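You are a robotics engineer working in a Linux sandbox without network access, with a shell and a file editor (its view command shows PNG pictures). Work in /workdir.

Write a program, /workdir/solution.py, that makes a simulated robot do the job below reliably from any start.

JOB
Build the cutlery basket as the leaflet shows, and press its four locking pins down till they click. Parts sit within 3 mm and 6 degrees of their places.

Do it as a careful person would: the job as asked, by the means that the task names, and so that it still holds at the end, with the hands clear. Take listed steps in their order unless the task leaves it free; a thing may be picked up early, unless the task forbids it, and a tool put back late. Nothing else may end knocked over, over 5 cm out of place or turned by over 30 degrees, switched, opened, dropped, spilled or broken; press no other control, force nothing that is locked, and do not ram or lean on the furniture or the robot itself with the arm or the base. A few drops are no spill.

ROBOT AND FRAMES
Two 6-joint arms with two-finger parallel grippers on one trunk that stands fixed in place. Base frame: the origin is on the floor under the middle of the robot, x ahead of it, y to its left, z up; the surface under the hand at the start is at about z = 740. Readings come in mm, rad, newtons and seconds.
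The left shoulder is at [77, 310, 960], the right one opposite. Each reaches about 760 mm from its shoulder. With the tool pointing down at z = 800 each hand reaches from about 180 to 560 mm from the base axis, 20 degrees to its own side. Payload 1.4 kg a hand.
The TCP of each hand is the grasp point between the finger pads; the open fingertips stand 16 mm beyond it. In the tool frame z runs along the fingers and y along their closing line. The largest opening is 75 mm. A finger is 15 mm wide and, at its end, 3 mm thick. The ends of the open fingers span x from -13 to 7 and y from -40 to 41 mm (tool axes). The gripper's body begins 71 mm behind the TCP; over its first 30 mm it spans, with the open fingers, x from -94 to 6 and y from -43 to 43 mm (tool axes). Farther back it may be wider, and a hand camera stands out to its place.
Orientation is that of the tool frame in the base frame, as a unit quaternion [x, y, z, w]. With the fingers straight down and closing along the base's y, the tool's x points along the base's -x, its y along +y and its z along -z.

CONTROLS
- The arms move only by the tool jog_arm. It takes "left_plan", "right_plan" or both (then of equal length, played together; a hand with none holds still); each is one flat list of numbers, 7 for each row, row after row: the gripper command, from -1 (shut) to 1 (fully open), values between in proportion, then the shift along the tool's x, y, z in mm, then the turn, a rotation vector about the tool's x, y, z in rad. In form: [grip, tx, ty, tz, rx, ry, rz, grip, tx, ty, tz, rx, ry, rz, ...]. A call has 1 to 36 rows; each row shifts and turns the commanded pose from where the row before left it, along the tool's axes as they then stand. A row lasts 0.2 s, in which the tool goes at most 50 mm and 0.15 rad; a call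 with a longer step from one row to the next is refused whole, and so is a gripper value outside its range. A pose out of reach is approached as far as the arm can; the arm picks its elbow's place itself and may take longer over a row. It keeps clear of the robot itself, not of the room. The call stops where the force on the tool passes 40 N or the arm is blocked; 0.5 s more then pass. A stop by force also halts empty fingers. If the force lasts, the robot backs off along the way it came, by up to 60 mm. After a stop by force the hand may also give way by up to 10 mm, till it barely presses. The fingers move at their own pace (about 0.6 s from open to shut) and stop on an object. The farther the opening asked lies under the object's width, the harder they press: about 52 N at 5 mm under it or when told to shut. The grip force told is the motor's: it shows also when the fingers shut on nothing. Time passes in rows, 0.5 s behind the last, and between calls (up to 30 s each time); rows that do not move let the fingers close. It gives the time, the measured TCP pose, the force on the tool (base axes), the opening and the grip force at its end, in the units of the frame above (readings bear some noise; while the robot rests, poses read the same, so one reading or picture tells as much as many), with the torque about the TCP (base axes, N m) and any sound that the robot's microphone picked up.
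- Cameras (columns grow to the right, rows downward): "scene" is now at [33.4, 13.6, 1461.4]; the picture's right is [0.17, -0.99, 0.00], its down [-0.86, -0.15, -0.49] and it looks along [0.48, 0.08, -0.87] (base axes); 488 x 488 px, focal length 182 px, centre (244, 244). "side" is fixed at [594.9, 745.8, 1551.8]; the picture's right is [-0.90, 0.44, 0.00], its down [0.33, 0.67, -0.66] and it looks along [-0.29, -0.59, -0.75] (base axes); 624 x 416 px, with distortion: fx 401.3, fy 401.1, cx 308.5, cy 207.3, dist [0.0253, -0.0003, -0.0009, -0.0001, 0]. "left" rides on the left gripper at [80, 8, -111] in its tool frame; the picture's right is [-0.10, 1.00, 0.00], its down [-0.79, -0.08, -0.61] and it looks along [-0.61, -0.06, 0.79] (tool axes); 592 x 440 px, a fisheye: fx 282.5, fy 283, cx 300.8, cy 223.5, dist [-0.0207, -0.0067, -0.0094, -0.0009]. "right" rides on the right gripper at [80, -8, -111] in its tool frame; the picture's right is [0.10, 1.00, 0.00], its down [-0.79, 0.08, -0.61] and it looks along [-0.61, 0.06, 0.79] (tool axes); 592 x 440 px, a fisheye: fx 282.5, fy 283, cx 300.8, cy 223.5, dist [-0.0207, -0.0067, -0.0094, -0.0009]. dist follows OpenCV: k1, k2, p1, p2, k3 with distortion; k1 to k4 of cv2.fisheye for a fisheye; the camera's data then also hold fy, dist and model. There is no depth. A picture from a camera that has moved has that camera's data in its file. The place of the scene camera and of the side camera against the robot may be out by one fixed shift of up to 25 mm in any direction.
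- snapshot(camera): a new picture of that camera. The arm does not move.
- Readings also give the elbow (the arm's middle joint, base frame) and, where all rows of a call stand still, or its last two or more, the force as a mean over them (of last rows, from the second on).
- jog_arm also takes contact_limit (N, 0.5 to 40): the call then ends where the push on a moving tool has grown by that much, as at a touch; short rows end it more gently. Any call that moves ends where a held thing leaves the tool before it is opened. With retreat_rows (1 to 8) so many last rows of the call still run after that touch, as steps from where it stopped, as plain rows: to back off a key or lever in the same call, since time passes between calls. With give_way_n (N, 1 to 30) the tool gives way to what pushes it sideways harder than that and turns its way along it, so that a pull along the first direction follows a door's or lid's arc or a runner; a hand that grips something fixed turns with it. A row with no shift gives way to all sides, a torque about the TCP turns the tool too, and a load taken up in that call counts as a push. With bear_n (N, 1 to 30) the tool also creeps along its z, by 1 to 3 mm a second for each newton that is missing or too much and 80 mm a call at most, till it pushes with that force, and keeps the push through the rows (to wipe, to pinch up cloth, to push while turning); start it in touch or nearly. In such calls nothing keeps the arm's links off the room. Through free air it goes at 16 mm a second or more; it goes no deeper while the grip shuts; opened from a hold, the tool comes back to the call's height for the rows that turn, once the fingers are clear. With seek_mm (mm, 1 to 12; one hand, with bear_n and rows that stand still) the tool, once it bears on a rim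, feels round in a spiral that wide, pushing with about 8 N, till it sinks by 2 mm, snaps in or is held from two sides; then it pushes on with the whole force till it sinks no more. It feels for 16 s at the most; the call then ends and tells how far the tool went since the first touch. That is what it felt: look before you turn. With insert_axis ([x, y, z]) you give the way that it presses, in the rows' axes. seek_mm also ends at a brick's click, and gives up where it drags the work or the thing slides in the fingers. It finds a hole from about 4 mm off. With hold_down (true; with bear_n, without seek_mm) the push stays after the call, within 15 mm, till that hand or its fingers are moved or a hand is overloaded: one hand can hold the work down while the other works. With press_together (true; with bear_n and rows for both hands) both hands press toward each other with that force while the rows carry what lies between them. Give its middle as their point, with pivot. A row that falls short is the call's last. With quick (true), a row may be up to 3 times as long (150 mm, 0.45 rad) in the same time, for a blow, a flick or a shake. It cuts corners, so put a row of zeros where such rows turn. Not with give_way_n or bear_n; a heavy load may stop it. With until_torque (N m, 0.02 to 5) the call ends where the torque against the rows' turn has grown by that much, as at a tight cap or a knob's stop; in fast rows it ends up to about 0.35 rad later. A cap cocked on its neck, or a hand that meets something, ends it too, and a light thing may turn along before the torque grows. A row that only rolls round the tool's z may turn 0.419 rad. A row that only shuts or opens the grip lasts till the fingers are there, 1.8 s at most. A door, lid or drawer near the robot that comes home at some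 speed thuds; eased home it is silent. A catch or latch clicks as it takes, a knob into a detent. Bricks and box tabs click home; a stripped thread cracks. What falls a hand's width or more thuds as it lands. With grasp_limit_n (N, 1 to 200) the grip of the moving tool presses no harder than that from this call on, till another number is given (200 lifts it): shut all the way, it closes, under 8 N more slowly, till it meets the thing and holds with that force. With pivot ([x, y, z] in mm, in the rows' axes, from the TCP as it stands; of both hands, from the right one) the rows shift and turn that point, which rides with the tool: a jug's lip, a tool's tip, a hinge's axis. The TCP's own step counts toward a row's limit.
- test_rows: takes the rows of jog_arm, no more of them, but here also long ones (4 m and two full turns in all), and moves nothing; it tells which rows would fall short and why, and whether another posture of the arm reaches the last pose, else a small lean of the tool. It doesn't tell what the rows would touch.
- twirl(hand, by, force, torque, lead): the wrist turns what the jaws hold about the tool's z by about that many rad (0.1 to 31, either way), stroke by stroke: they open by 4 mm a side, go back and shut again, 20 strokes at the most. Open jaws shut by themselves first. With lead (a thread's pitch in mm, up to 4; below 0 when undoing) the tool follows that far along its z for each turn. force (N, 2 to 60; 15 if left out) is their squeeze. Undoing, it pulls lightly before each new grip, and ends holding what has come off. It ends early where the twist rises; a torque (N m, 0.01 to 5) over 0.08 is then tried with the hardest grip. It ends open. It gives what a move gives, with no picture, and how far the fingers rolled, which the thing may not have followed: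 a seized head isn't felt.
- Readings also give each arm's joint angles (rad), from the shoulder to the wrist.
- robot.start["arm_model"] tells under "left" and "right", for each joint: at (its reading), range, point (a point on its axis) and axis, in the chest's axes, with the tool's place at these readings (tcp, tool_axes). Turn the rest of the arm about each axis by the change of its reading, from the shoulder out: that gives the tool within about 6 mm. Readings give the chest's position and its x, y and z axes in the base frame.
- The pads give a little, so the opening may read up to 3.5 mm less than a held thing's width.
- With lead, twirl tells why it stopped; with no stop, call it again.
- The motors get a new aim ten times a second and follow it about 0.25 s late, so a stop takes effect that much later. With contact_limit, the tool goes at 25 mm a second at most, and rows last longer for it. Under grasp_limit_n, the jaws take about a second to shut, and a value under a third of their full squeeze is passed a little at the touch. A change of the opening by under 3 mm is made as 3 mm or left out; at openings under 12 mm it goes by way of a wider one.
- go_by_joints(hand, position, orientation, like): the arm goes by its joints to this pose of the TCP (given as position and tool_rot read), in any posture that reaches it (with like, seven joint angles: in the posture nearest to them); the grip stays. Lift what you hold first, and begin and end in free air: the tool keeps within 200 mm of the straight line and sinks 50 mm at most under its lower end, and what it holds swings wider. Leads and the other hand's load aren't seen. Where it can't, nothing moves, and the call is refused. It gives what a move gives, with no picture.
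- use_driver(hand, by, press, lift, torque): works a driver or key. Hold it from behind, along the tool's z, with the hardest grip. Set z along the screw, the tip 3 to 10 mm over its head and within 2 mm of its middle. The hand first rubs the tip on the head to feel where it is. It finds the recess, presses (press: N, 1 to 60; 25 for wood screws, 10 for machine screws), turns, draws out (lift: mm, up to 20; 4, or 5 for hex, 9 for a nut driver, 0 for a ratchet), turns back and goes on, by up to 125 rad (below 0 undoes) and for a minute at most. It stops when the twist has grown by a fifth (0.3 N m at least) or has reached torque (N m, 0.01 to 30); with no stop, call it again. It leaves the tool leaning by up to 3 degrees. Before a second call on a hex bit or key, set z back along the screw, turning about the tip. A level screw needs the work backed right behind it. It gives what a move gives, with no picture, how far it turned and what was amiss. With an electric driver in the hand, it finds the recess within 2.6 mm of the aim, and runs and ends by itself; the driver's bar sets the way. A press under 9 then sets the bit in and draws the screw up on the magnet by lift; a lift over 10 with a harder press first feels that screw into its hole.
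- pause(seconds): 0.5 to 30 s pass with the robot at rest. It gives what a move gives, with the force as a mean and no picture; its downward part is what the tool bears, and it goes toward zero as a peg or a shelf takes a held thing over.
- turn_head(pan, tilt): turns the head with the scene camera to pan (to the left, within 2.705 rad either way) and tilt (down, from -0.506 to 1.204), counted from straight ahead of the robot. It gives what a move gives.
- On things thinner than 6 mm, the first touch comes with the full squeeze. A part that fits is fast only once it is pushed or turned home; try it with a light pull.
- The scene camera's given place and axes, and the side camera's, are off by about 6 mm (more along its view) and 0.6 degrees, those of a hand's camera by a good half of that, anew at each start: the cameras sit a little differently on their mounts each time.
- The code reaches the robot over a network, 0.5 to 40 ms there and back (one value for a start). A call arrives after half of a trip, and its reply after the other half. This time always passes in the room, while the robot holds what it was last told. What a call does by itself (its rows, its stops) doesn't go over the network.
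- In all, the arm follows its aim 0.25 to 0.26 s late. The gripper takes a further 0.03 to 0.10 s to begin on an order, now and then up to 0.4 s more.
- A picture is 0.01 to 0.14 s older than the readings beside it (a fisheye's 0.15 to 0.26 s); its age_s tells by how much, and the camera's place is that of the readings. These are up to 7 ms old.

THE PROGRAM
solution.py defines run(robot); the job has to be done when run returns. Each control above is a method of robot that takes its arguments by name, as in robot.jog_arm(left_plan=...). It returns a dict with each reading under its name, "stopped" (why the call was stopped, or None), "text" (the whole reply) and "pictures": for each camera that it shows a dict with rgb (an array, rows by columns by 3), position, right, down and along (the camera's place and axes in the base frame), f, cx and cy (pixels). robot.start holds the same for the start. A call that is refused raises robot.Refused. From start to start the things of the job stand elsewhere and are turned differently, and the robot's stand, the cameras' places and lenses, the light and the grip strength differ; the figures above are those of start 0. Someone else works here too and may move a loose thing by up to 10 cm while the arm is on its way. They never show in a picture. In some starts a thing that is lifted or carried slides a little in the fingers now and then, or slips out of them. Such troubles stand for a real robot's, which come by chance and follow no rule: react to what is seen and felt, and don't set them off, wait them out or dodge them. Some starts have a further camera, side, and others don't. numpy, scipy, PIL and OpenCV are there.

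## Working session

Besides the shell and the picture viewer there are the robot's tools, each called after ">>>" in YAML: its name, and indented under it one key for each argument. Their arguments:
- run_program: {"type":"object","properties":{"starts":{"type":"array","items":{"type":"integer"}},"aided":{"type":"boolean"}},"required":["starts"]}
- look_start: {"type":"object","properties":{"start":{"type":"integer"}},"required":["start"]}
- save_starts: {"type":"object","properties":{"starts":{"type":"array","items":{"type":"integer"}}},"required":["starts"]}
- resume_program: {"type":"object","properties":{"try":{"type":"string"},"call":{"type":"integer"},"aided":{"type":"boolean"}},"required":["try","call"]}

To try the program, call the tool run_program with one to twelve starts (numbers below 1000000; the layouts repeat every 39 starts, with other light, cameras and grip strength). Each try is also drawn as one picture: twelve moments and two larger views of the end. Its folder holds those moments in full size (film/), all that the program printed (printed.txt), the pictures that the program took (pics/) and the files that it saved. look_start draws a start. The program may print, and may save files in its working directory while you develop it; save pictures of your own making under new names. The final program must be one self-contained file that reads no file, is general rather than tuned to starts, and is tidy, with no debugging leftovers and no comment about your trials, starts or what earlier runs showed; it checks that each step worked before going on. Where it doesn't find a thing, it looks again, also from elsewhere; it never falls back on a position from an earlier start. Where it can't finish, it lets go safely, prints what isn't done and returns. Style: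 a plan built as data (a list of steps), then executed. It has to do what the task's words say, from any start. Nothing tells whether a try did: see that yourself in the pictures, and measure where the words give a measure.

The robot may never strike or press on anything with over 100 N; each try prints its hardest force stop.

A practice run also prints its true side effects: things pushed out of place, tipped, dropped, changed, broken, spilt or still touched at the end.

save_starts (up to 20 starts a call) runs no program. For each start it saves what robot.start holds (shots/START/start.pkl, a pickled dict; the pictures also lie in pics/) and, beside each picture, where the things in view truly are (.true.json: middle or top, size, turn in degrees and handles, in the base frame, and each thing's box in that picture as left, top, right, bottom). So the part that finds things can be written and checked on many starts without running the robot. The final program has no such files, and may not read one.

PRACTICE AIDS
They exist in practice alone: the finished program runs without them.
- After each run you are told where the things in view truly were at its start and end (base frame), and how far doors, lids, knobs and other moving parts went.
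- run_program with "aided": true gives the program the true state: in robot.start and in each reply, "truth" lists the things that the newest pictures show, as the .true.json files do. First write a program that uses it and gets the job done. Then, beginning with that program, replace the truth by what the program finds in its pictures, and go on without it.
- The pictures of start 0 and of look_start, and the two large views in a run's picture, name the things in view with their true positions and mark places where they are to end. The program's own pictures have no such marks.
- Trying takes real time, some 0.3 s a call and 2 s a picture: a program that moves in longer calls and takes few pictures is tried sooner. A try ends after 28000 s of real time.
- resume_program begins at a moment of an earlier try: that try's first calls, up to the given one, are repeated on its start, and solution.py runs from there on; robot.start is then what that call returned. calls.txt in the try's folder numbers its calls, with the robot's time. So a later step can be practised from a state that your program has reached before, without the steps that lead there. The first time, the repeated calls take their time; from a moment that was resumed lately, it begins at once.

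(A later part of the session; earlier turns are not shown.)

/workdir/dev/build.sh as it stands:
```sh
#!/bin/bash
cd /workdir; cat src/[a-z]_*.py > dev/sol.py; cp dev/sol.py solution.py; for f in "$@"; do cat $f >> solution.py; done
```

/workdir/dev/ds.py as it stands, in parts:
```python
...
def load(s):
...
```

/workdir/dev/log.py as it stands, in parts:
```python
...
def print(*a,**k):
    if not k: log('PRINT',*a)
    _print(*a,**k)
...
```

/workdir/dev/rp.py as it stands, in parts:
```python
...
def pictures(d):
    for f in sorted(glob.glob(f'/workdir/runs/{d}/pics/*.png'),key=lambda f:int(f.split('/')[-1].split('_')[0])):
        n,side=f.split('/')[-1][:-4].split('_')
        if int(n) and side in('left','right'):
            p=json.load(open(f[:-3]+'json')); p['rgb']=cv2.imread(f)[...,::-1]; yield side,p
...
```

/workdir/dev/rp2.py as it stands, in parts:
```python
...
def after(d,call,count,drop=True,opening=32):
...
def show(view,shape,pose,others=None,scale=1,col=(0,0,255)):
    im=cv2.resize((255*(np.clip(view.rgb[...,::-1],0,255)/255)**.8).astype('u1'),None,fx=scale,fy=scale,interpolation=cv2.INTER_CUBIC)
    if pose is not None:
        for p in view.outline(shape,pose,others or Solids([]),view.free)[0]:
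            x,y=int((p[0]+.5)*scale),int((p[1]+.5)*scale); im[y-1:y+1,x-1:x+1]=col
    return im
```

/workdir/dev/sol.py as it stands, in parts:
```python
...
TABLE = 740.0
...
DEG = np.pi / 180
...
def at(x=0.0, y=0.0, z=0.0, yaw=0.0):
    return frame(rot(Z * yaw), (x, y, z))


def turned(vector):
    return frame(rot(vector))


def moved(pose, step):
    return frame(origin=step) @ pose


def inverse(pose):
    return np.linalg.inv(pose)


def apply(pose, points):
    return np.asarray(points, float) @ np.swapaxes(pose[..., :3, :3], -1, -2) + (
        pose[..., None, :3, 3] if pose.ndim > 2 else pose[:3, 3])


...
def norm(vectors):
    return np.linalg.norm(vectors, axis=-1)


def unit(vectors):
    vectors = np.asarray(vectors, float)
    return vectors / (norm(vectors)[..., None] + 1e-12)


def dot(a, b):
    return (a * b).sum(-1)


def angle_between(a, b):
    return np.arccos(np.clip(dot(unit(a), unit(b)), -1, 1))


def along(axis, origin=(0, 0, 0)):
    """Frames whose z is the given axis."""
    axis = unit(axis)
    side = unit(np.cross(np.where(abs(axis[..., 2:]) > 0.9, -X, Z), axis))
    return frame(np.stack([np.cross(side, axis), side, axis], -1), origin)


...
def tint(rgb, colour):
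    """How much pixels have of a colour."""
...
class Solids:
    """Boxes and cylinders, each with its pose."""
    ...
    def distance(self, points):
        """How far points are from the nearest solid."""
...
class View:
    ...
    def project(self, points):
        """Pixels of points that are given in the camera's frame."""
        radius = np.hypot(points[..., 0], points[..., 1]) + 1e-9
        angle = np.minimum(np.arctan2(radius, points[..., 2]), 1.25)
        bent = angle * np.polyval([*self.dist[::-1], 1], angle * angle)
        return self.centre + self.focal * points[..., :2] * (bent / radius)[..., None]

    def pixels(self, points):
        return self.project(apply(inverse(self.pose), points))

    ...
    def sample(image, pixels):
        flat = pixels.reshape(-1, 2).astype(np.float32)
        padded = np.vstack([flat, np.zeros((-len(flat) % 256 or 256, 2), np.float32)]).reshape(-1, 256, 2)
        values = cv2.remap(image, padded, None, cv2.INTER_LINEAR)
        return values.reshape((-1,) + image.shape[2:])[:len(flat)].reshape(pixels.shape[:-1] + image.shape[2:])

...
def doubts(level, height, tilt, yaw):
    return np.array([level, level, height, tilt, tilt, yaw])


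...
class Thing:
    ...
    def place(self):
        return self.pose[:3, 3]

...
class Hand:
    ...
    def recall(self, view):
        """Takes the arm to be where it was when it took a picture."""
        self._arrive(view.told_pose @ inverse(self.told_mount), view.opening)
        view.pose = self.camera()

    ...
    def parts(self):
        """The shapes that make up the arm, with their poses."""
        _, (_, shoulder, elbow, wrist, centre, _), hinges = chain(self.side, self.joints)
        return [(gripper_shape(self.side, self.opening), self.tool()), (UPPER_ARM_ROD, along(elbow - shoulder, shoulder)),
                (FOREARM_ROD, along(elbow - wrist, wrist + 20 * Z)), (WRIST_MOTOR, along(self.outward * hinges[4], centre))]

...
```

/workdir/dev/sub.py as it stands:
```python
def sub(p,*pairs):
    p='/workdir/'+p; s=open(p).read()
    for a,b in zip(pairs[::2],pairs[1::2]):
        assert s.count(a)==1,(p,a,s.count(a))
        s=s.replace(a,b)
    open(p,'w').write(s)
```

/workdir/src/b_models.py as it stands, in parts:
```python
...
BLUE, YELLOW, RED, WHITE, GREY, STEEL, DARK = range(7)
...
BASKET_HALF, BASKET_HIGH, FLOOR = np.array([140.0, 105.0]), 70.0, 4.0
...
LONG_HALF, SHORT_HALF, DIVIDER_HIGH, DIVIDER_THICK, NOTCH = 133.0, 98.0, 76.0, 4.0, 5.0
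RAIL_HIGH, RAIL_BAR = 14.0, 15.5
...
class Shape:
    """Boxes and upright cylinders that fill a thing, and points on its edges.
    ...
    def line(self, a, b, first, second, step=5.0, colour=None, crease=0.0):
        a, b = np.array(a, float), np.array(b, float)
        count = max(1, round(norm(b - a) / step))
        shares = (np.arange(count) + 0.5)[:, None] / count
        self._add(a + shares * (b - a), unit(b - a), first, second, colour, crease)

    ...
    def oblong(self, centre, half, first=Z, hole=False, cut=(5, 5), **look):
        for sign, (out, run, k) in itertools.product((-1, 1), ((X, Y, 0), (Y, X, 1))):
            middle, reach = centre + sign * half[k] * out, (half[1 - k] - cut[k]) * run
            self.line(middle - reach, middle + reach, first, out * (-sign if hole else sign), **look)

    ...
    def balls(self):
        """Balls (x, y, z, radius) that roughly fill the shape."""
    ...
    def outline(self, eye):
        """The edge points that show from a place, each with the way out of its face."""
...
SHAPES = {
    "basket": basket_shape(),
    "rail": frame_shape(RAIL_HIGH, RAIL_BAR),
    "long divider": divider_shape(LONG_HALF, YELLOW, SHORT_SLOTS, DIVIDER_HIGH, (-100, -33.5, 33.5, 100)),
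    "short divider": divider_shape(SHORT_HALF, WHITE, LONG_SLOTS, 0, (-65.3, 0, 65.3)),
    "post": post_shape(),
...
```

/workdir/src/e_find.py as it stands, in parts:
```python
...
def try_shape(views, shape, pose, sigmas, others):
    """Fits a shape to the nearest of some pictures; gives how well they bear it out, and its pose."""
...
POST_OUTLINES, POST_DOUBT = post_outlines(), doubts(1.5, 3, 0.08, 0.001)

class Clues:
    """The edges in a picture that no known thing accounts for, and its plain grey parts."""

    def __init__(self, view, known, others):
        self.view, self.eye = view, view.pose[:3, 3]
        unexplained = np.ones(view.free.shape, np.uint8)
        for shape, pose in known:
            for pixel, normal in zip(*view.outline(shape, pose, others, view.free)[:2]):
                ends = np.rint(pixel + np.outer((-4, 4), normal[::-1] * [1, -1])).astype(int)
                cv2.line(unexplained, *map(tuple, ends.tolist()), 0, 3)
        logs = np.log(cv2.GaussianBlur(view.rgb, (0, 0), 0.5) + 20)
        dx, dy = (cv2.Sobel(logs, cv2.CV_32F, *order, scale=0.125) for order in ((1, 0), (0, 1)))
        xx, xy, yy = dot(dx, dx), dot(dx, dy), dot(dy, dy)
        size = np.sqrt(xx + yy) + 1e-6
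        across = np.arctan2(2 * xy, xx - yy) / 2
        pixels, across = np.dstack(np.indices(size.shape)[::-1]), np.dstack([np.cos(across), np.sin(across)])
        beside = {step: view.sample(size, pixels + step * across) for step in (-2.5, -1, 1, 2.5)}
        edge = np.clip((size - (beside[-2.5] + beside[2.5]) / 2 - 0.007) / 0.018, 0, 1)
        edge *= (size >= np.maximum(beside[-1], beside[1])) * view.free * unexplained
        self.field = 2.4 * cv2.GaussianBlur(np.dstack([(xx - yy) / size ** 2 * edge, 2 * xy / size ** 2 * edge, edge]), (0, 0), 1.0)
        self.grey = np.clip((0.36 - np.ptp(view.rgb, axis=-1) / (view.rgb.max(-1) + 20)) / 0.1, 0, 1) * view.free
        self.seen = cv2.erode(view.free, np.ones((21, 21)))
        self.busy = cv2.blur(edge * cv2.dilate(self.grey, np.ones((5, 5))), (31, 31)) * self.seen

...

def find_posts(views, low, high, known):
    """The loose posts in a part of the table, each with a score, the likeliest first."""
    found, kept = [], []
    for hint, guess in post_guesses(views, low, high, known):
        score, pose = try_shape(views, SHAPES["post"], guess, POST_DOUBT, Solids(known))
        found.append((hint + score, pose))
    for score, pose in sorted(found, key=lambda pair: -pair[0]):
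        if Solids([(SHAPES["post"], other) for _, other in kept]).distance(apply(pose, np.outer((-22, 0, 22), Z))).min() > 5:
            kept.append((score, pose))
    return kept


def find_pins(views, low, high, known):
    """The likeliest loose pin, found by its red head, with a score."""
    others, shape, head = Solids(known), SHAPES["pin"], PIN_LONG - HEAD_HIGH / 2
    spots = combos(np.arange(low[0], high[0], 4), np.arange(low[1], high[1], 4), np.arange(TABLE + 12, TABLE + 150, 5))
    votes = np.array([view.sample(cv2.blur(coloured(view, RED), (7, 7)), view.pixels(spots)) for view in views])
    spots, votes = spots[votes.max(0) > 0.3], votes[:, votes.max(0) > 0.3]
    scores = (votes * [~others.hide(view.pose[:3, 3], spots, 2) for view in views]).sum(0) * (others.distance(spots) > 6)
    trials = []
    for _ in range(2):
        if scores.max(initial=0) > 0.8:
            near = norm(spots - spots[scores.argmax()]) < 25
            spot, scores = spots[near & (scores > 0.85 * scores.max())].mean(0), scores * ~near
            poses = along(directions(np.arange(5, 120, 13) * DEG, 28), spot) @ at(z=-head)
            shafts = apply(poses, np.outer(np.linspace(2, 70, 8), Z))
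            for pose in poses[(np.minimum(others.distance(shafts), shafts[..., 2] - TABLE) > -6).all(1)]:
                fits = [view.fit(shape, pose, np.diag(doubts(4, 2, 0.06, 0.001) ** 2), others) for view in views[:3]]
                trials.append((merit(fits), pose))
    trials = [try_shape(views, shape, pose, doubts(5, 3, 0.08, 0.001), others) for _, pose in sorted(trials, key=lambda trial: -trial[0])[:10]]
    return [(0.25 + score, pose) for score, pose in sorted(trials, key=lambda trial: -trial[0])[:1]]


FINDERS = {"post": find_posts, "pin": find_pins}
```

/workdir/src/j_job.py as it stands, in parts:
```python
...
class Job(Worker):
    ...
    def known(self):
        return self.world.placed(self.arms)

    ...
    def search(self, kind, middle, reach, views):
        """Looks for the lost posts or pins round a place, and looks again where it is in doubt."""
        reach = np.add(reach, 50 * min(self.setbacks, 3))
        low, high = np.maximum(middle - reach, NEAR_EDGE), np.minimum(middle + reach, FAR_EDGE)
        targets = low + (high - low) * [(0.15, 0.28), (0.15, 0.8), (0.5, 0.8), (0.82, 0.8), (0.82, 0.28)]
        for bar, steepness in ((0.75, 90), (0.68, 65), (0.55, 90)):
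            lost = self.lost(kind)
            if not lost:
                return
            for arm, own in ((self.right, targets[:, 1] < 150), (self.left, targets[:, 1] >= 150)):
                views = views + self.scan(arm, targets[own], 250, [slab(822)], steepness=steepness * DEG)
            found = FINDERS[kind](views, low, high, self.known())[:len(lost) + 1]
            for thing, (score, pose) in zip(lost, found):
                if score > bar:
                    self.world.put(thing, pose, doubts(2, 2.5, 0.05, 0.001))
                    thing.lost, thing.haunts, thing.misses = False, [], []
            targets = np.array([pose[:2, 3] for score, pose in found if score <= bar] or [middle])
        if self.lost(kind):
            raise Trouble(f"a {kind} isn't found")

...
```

```bash
cd /workdir/dev; python3 - <<'E'
from sub import sub
sub('src/e_find.py',
'''class Clues:
    """The edges in a picture that no known thing accounts for, and its plain grey parts."""

    def __init__(self, view, known, others):
        self.view, self.eye = view, view.pose[:3, 3]
        unexplained = np.ones(view.free.shape, np.uint8)
        for shape, pose in known:
            for pixel, normal in zip(*view.outline(shape, pose, others, view.free)[:2]):
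                ends = np.rint(pixel + np.outer((-4, 4), normal[::-1] * [1, -1])).astype(int)
                cv2.line(unexplained, *map(tuple, ends.tolist()), 0, 3)
''','''def unexplained(view, known, others):
    """The free part of a picture, less the edges of the known things."""
    mask = view.free.copy()
    for shape, pose in known:
        for pixel, normal in zip(*view.outline(shape, pose, others, view.free)[:2]):
            ends = np.rint(pixel + np.outer((-4, 4), normal[::-1] * [1, -1])).astype(int)
            cv2.line(mask, *map(tuple, ends.tolist()), 0, 3)
    return mask


class Clues:
    """The edges in a picture that no known thing accounts for, and its plain grey parts."""

    def __init__(self, view, known, others):
        self.view, self.eye = view, view.pose[:3, 3]
''',
"np.maximum(beside[-1], beside[1])) * view.free * unexplained\n","np.maximum(beside[-1], beside[1])) * unexplained(view, known, others)\n",
'''def find_posts(views, low, high, known):
    """The loose posts in a part of the table, each with a score, the likeliest first."""''','''def find_posts(kind, views, low, high, known):
    """The loose posts in a part of the table, each with a score, the likeliest first."""''',
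'''try_shape(views, SHAPES["post"], guess, POST_DOUBT, Solids(known))
        found''','''try_shape(views, SHAPES[kind], guess, POST_DOUBT, Solids(known))
        found''',
'''Solids([(SHAPES["post"], other) for''','''Solids([(SHAPES[kind], other) for''',
'def find_pins(views,','def find_pins(kind, views,',
'''Solids(known), SHAPES["pin"], PIN''','''Solids(known), SHAPES[kind], PIN''',
'''FINDERS = {"post": find_posts, "pin": find_pins}
''','''def strength_of(view, colour):
    """How much of a colour a picture has, whatever the light."""
    if colour == WHITE:
        return 0.5 * np.log(view.rgb.min(-1) / 20 + 1)
    return np.maximum(tint(view.rgb, colour), 0) / (view.rgb.max(-1) + 25)


def straight_edges(view, image, mask):
    """The sight lines to both ends of each straight edge in an image."""
    span = np.arange(-400, 401) / view.focal[0]
    flat = view.sample(image, view.project(np.dstack([*np.meshgrid(span, span), np.ones((len(span),) * 2)])))
    lines = cv2.createLineSegmentDetector().detect(np.clip(190 * flat, 0, 255).astype(np.uint8))[0]
    ends = unit(np.insert(span[0] + np.reshape([] if lines is None else lines, (-1, 2, 2)) / view.focal[0], 2, 1, axis=2))
    free = view.sample(mask, view.project(np.linspace(ends[:, 0], ends[:, 1], 7))).mean(0) > 0.7
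    return ends[free & (angle_between(ends[:, 0], ends[:, 1]) > 0.07)] @ view.pose[:3, :3].T


def lines_in_space(eyes, sights, low, high, others, most=10):
    """The lines that account for most of the straight edges of several pictures: a point and a direction each."""
    normals, lengths = unit(np.cross(sights[:, 0], sights[:, 1])), angle_between(sights[:, 0], sights[:, 1])
    i, j = np.nonzero((norm(eyes[:, None] - eyes) > 30) & (abs(normals @ normals.T) < 0.985) & (lengths[:, None] > lengths))
    ends = eyes[j, None] + sights[j] * (dot(eyes[i] - eyes[j], normals[i])[:, None] / dot(sights[j], normals[i, None]))[..., None]
    points, ways = ends.mean(1), unit(ends[:, 1] - ends[:, 0])
    keep = ((points > (*low, TABLE - 4)) & (points < (*high, TABLE + 190))).all(1) & (abs(ways[:, 2]) < 0.7)
    keep &= angle_between(points - eyes[i], sights[i].mean(1)) < 0.7 * lengths[i]
    keep[keep] = others.distance(ends[keep]).mean(1) > 1
    points, ways = points[keep], ways[keep]
    offsets = points[:, None] - eyes
    astray = abs(dot(unit(np.cross(offsets, ways[:, None]))[:, :, None], sights)).max(-1)
    votes, lines = lengths * np.exp(-(astray / 0.008) ** 2) * (angle_between(offsets, sights.mean(1)) < 0.6), []
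    while len(lines) < most and votes.any():
        best = votes.sum(1).argmax()
        lines.append((points[best], ways[best]))
        votes *= np.where(votes[best] > 0.2 * lengths, 0.4, 1)
        votes[(norm(np.cross(points - points[best], ways[best])) < 4) & (abs(ways @ ways[best]) > 0.995)] = 0
    return lines


# A flat thing's face: its frame, its half size, and how far to both sides of its border the colours are compared.
FACES = {"long divider": (at(z=DIVIDER_HIGH / 2) @ turned(90 * DEG * X), np.array([LONG_HALF, DIVIDER_HIGH / 2]), 5),
         "short divider": (at(z=DIVIDER_HIGH / 2) @ turned(90 * DEG * X), np.array([SHORT_HALF, DIVIDER_HIGH / 2]), 5),
         "rail": (at(z=RAIL_HIGH / 2), BASKET_HALF, 10)}


def find_flat(kind, views, low, high, known):
    """The likeliest pose of a fallen divider or rail, with a score: its face is swung round straight edges in the pictures."""
    shape, others, (face, half, width) = SHAPES[kind], Solids(known), FACES[kind]
    images, masks = [strength_of(view, shape.colour) for view in views], [unexplained(view, known, others) for view in views]
    sights = list(map(straight_edges, views, images, masks))
    eyes = np.repeat([view.pose[:3, 3] for view in views], list(map(len, sights)), axis=0)
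    border, guesses = Shape(shape.colour), []
    border.oblong(0 * Z, half, step=16)
    probes = border.edges[:, :3] + np.multiply.outer((-width, 0, width), border.edges[:, 9:12])
    swings = turned(np.outer(np.arange(0, 360, 5) * DEG, X)) @ at(y=half[1])
    for point, way in lines_in_space(eyes, np.vstack(sights), low, high, others):
        poses = moved(along(way, point) @ turned(-90 * DEG * Y) @ swings, np.outer(np.arange(-half[0], half[0], 7), way)[:, None])
        poses = poses.reshape(-1, 4, 4)
        rim = apply(poses, probes[1, ::3])
        poses = poses[(rim[..., 2].min(1) > TABLE - 8) & ((others.distance(rim) < 0).mean(1) < 0.3)]
        scores = np.zeros(len(poses))
        for view, image, mask in zip(views, images, masks):
            inside, edge, outside = (view.pixels(apply(poses, ring)) for ring in probes)
            contrast = np.clip((view.sample(image, inside) - view.sample(image, outside)) / 0.15, -0.3, 1)
            scores += (contrast * view.sample(mask, edge) * view.sample(view.free, outside)).mean(1)
        guesses += [(scores[k], poses[k]) for k in np.argsort(-scores)[:1]]
    trials = []
    for (_, guess), flip in itertools.product(sorted(guesses, key=lambda guess: -guess[0])[:5], (0, np.pi)):
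        pose = guess @ turned(flip * X) @ inverse(face)
        if pose[2, 2] > -0.4:
            for shrink in (1, 0.5):
                score, pose = try_shape(views, shape, pose, shrink * doubts(4, 4, 0.06, 0.04), others)
            trials.append((0.15 + score, pose))
    return sorted(trials, key=lambda trial: -trial[0])[:1]


FINDERS = {"post": find_posts, "pin": find_pins, **dict.fromkeys(FACES, find_flat)}
''')
sub('src/j_job.py','FINDERS[kind](views,','FINDERS[kind](kind, views,')
E
./build.sh; cat > t33.py <<'E'
from rp2 import *
CASES={'41':('021_start41',99,(481,220,756)),'42':('021_start42',78,(393,5,819)),'46':('021_start46',169,(515,202,742)),'47':('021_start47',27,(409,129,848)),'49':('021_start49',71,(450,24,820)),
'50':('021_start50',163,(540,422,789)),'55':('021_start55',42,(564,145,786)),'56':('021_start56',166,(449,-101,823)),'57':('021_start57',42,(525,154,782)),'5':('020_start5',247,None),'31':('020_start31',235,None),'51':('020_start51',187,None)}
def case(k):
    d,c,T=CASES[k]
    try: J,t,V,P=pickle.load(open(f'/tmp/case{k}.pkl','rb')); return J,t,V,T
    except Exception: pass
    J,t,V=after(d,c,4); J.robot=None
    for a in J.arms: a.robot=None
    for v in V: v.hand.recall(v)
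    pickle.dump((J,t,V,0),open(f'/tmp/case{k}.pkl','wb')); return J,t,V,T
if __name__=='__main__':
  for k in sys.argv[1:] or CASES:
    J,t,V,T=case(k); t0=time.time(); m=t.place[:2]
    r=find_flat(t.kind,V,m-200,m+200,J.known())
    P=r[0][1] if r else None; pickle.dump(P,open(f'/tmp/pose{k}.pkl','wb'))
    print(k,t.kind,len(V),r and (round(r[0][0],2),apply(P,38*Z).round(),P[:3,2].round(2)),T,f'{time.time()-t0:.0f}s',flush=True)
    cv2.imwrite(f'/tmp/c{k}.png',np.hstack([show(v,t.shape,P,Solids(J.known()))[:330,60:530] for v in V]+[np.zeros((330,470,3),'u1')]*(4-len(V))))
E
export OPENBLAS_NUM_THREADS=1; (python3 t33.py 41 42 46 47 49 50 & python3 t33.py 55 56 57 5 31 51; wait) 2>&1 | tail -30
```

```text
55 long divider 4 (np.float64(0.95), array([563., 144., 786.]), array([-0.03, -0.01,  1.  ])) (564, 145, 786) 2s
41 short divider 4 (np.float64(0.96), array([479., 221., 758.]), array([ 0.73,  0.69, -0.01])) (481, 220, 756) 2s
56 short divider 4 (np.float64(0.96), array([ 451., -101.,  825.]), array([-0.94, -0.33,  0.  ])) (449, -101, 823) 2s
42 long divider 4 (np.float64(0.9), array([395.,   8., 820.]), array([-0.89, -0.45, -0.07])) (393, 5, 819) 3s
57 long divider 4 (np.float64(0.83), array([528., 155., 785.]), array([-0.01,  0.01,  1.  ])) (525, 154, 782) 2s
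46 short divider 4 (np.float64(0.91), array([515., 202., 743.]), array([-0.1 , -0.99,  0.01])) (515, 202, 742) 2s
5 short divider 4 (np.float64(0.96), array([412., 245., 764.]), array([-0.08, -1.  ,  0.  ])) None 2s
47 long divider 4 (np.float64(0.98), array([408., 132., 848.]), array([ 0., -0.,  1.])) (409, 129, 848) 2s
31 short divider 4 (np.float64(0.83), array([564.,  73., 844.]), array([-0.04,  1.  ,  0.02])) None 2s
49 long divider 4 (np.float64(0.91), array([448.,  25., 820.]), array([-0.58, -0.81,  0.1 ])) (450, 24, 820) 3s
51 long divider 4 (np.float64(0.63), array([307.,  71., 788.]), array([ 0.94, -0.3 ,  0.17])) None 2s
50 short divider 4 (np.float64(0.81), array([539., 424., 796.]), array([-0.  ,  0.67,  0.74])) (540, 422, 789) 2s
```

```bash
cd /workdir/dev; python3 -c "
import cv2,numpy as np
cv2.imwrite('/tmp/m.png',np.vstack([cv2.imread(f'/tmp/c{k}.png') for k in (31,51,50,57)]))"
```

```text
(no output)
```

View /tmp/m.png

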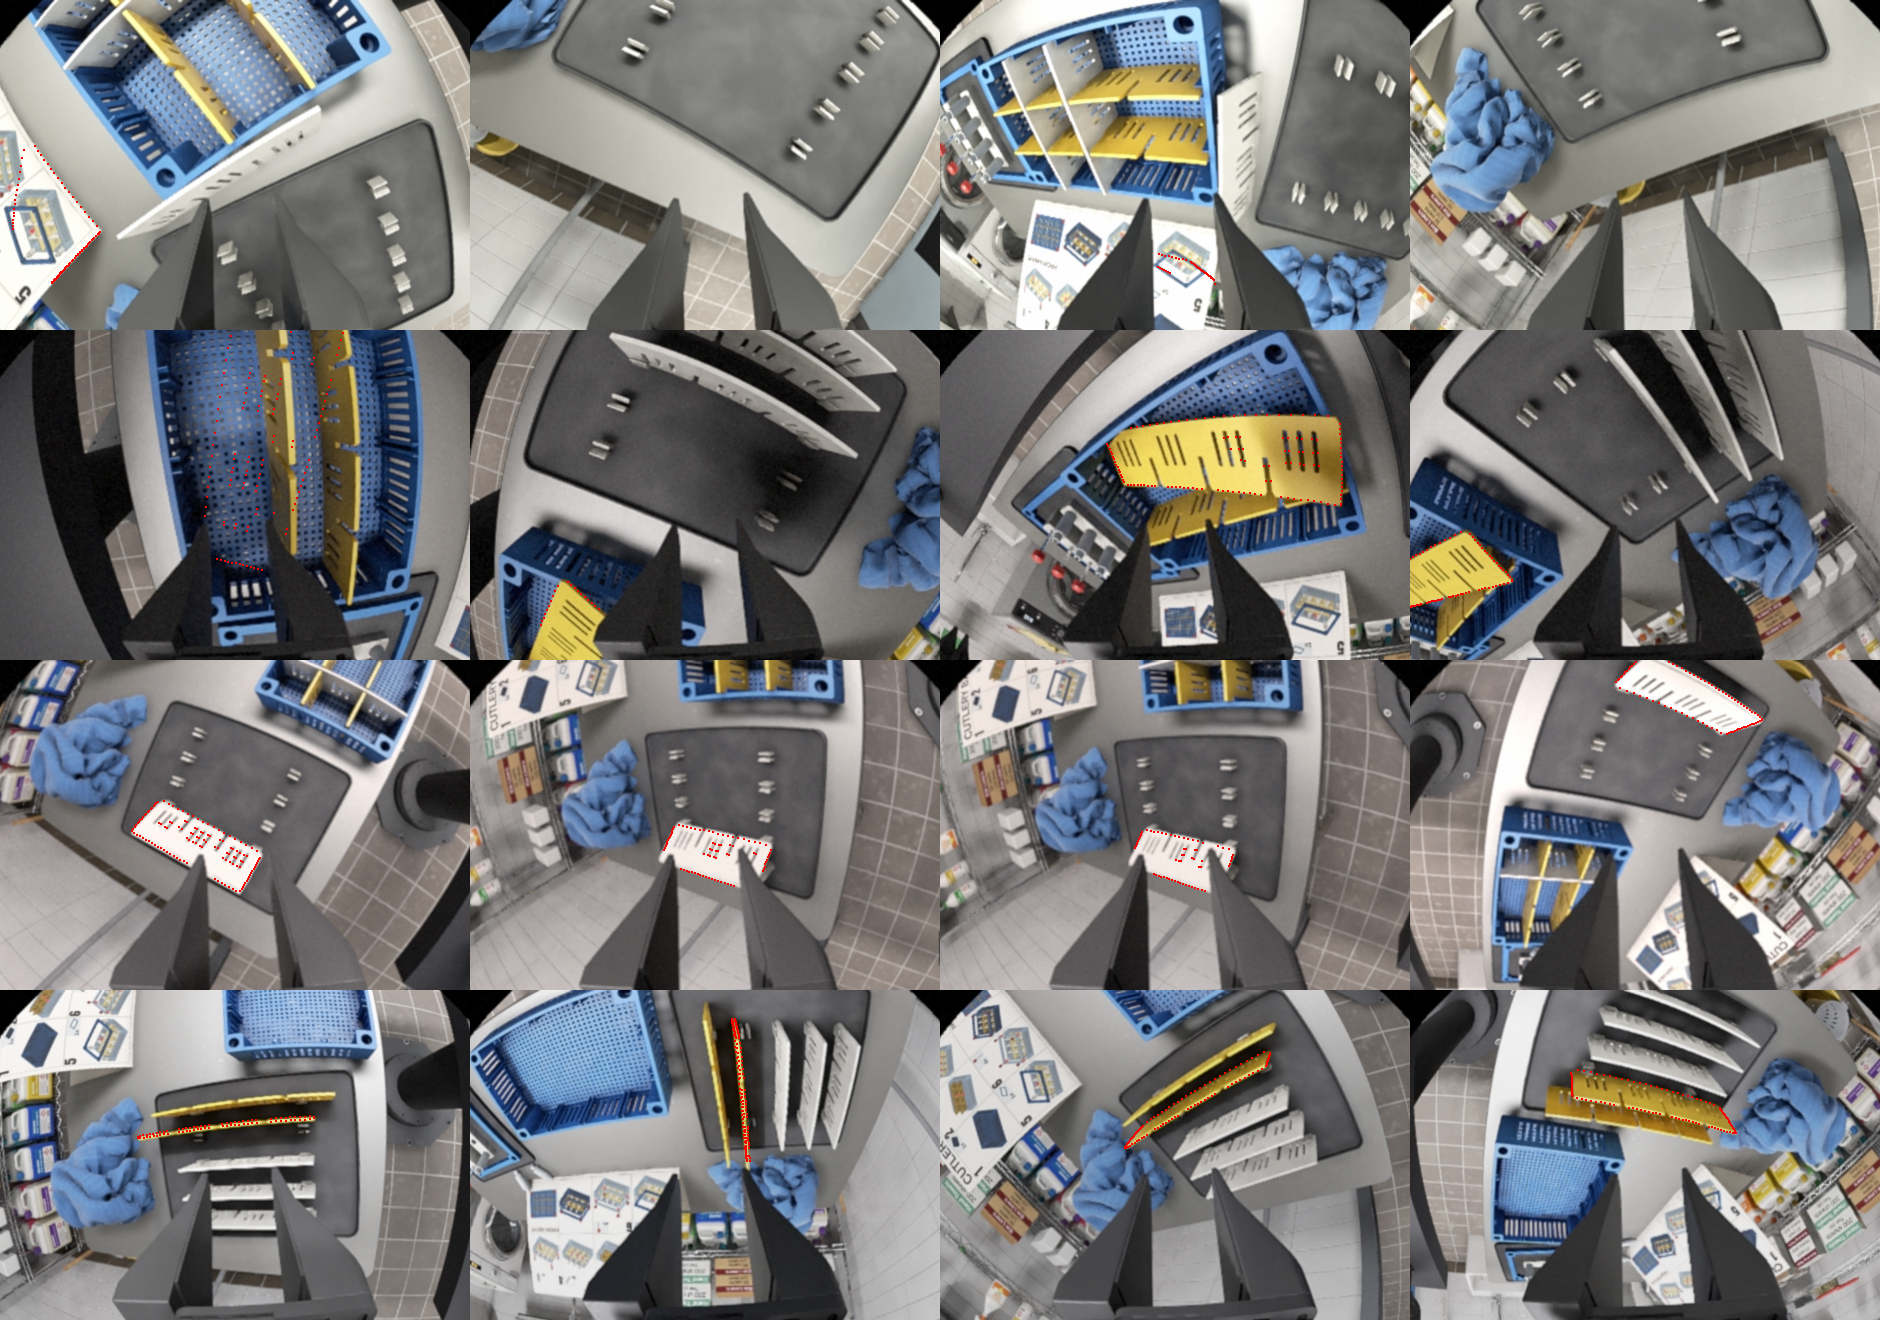

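```bash
cd /workdir/dev; cat > t34.py <<'E'
from t33 import *
J,t,V,T=case(sys.argv[1]); m=t.place[:2]
L=sol.lines_in_space
def l2(*a):
    r=L(*a); print(len(a[0]))
    for p,w in r: print('line',p.round(),w.round(2))
    return r
sol.lines_in_space=l2
TS=sol.try_shape
def t2(v,s,p,*a):
    r=TS(v,s,p,*a); P=r[1]; print('try',round(r[0],2),apply(P,38*Z).round(),P[:3,2].round(2),Solids(J.known()).distance(apply(P,s.balls()[:,:3])).min().round()); return r
sol.try_shape=t2
sol.find_flat(t.kind,V,m-200,m+200,J.known()); print(J.basket.place,m)
ims=[]
for v in V[::2]:
    im=show(v,None,None); mask=unexplained(v,J.known(),Solids(J.known())); im[mask==0]//=2
    for s in straight_edges(v,strength_of(v,t.shape.colour),mask):
        p=v.pixels(v.pose[:3,3]+100*np.linspace(*s,8)); cv2.polylines(im,[p.round().astype('i4')],False,(0,0,255))
    ims.append(im)
cv2.imwrite('/tmp/m.png',cv2.resize(np.hstack(ims),None,fx=1.5,fy=1.5))
E
python3 t34.py 31
```

```text
276
line [337. 183. 748.] [-0.99  0.13 -0.05]
line [324. 191. 739.] [ 0.99 -0.12  0.03]
line [436. 121. 833.] [-0.78 -0.07  0.63]
line [299. 143. 738.] [ 0.97  0.01 -0.22]
line [304. 128. 916.] [-0.06 -0.99  0.09]
line [280. 144. 899.] [-0.01  1.   -0.01]
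line [468. 106. 882.] [-0.93 -0.05  0.37]
line [401. -10. 829.] [-1.   -0.03 -0.02]
line [326. 183. 761.] [ 0.99 -0.13  0.05]
line [368.  57. 927.] [-0.09  0.92  0.38]
try 0.22 [334. 152. 772.] [-0.13 -0.73  0.67] -2.0
try 0.18 [334. 152. 770.] [-0.13 -0.74  0.66] -2.0
try 0.29 [329. 154. 790.] [-0.1  -0.66  0.75] 7.0
try 0.26 [329. 154. 789.] [-0.1  -0.66  0.74] 6.0
try 0.04 [292. 156. 738.] [-0.12 -0.99 -0.  ] -1.0
try 0.04 [292. 156. 738.] [-0.12 -0.99 -0.  ] -1.0
try 0.02 [292. 156. 738.] [ 0.12  0.99 -0.  ] -1.0
try 0.02 [292. 156. 738.] [ 0.12  0.99 -0.  ] -1.0
try 0.5 [560.  73. 846.] [ 0.04 -1.   -0.03] -10.0
try 0.51 [560.  73. 846.] [ 0.04 -1.   -0.03] -10.0
try 0.68 [563.  73. 845.] [-0.04  1.    0.03] -7.0
try 0.68 [564.  73. 844.] [-0.04  1.    0.02] -6.0
try 0.3 [365. 137. 851.] [ 0.42 -0.51  0.75] 13.0
try 0.31 [365. 137. 851.] [ 0.42 -0.51  0.75] 13.0
[356.8  -19.44 740.8 ] [373.2   82.69]
```

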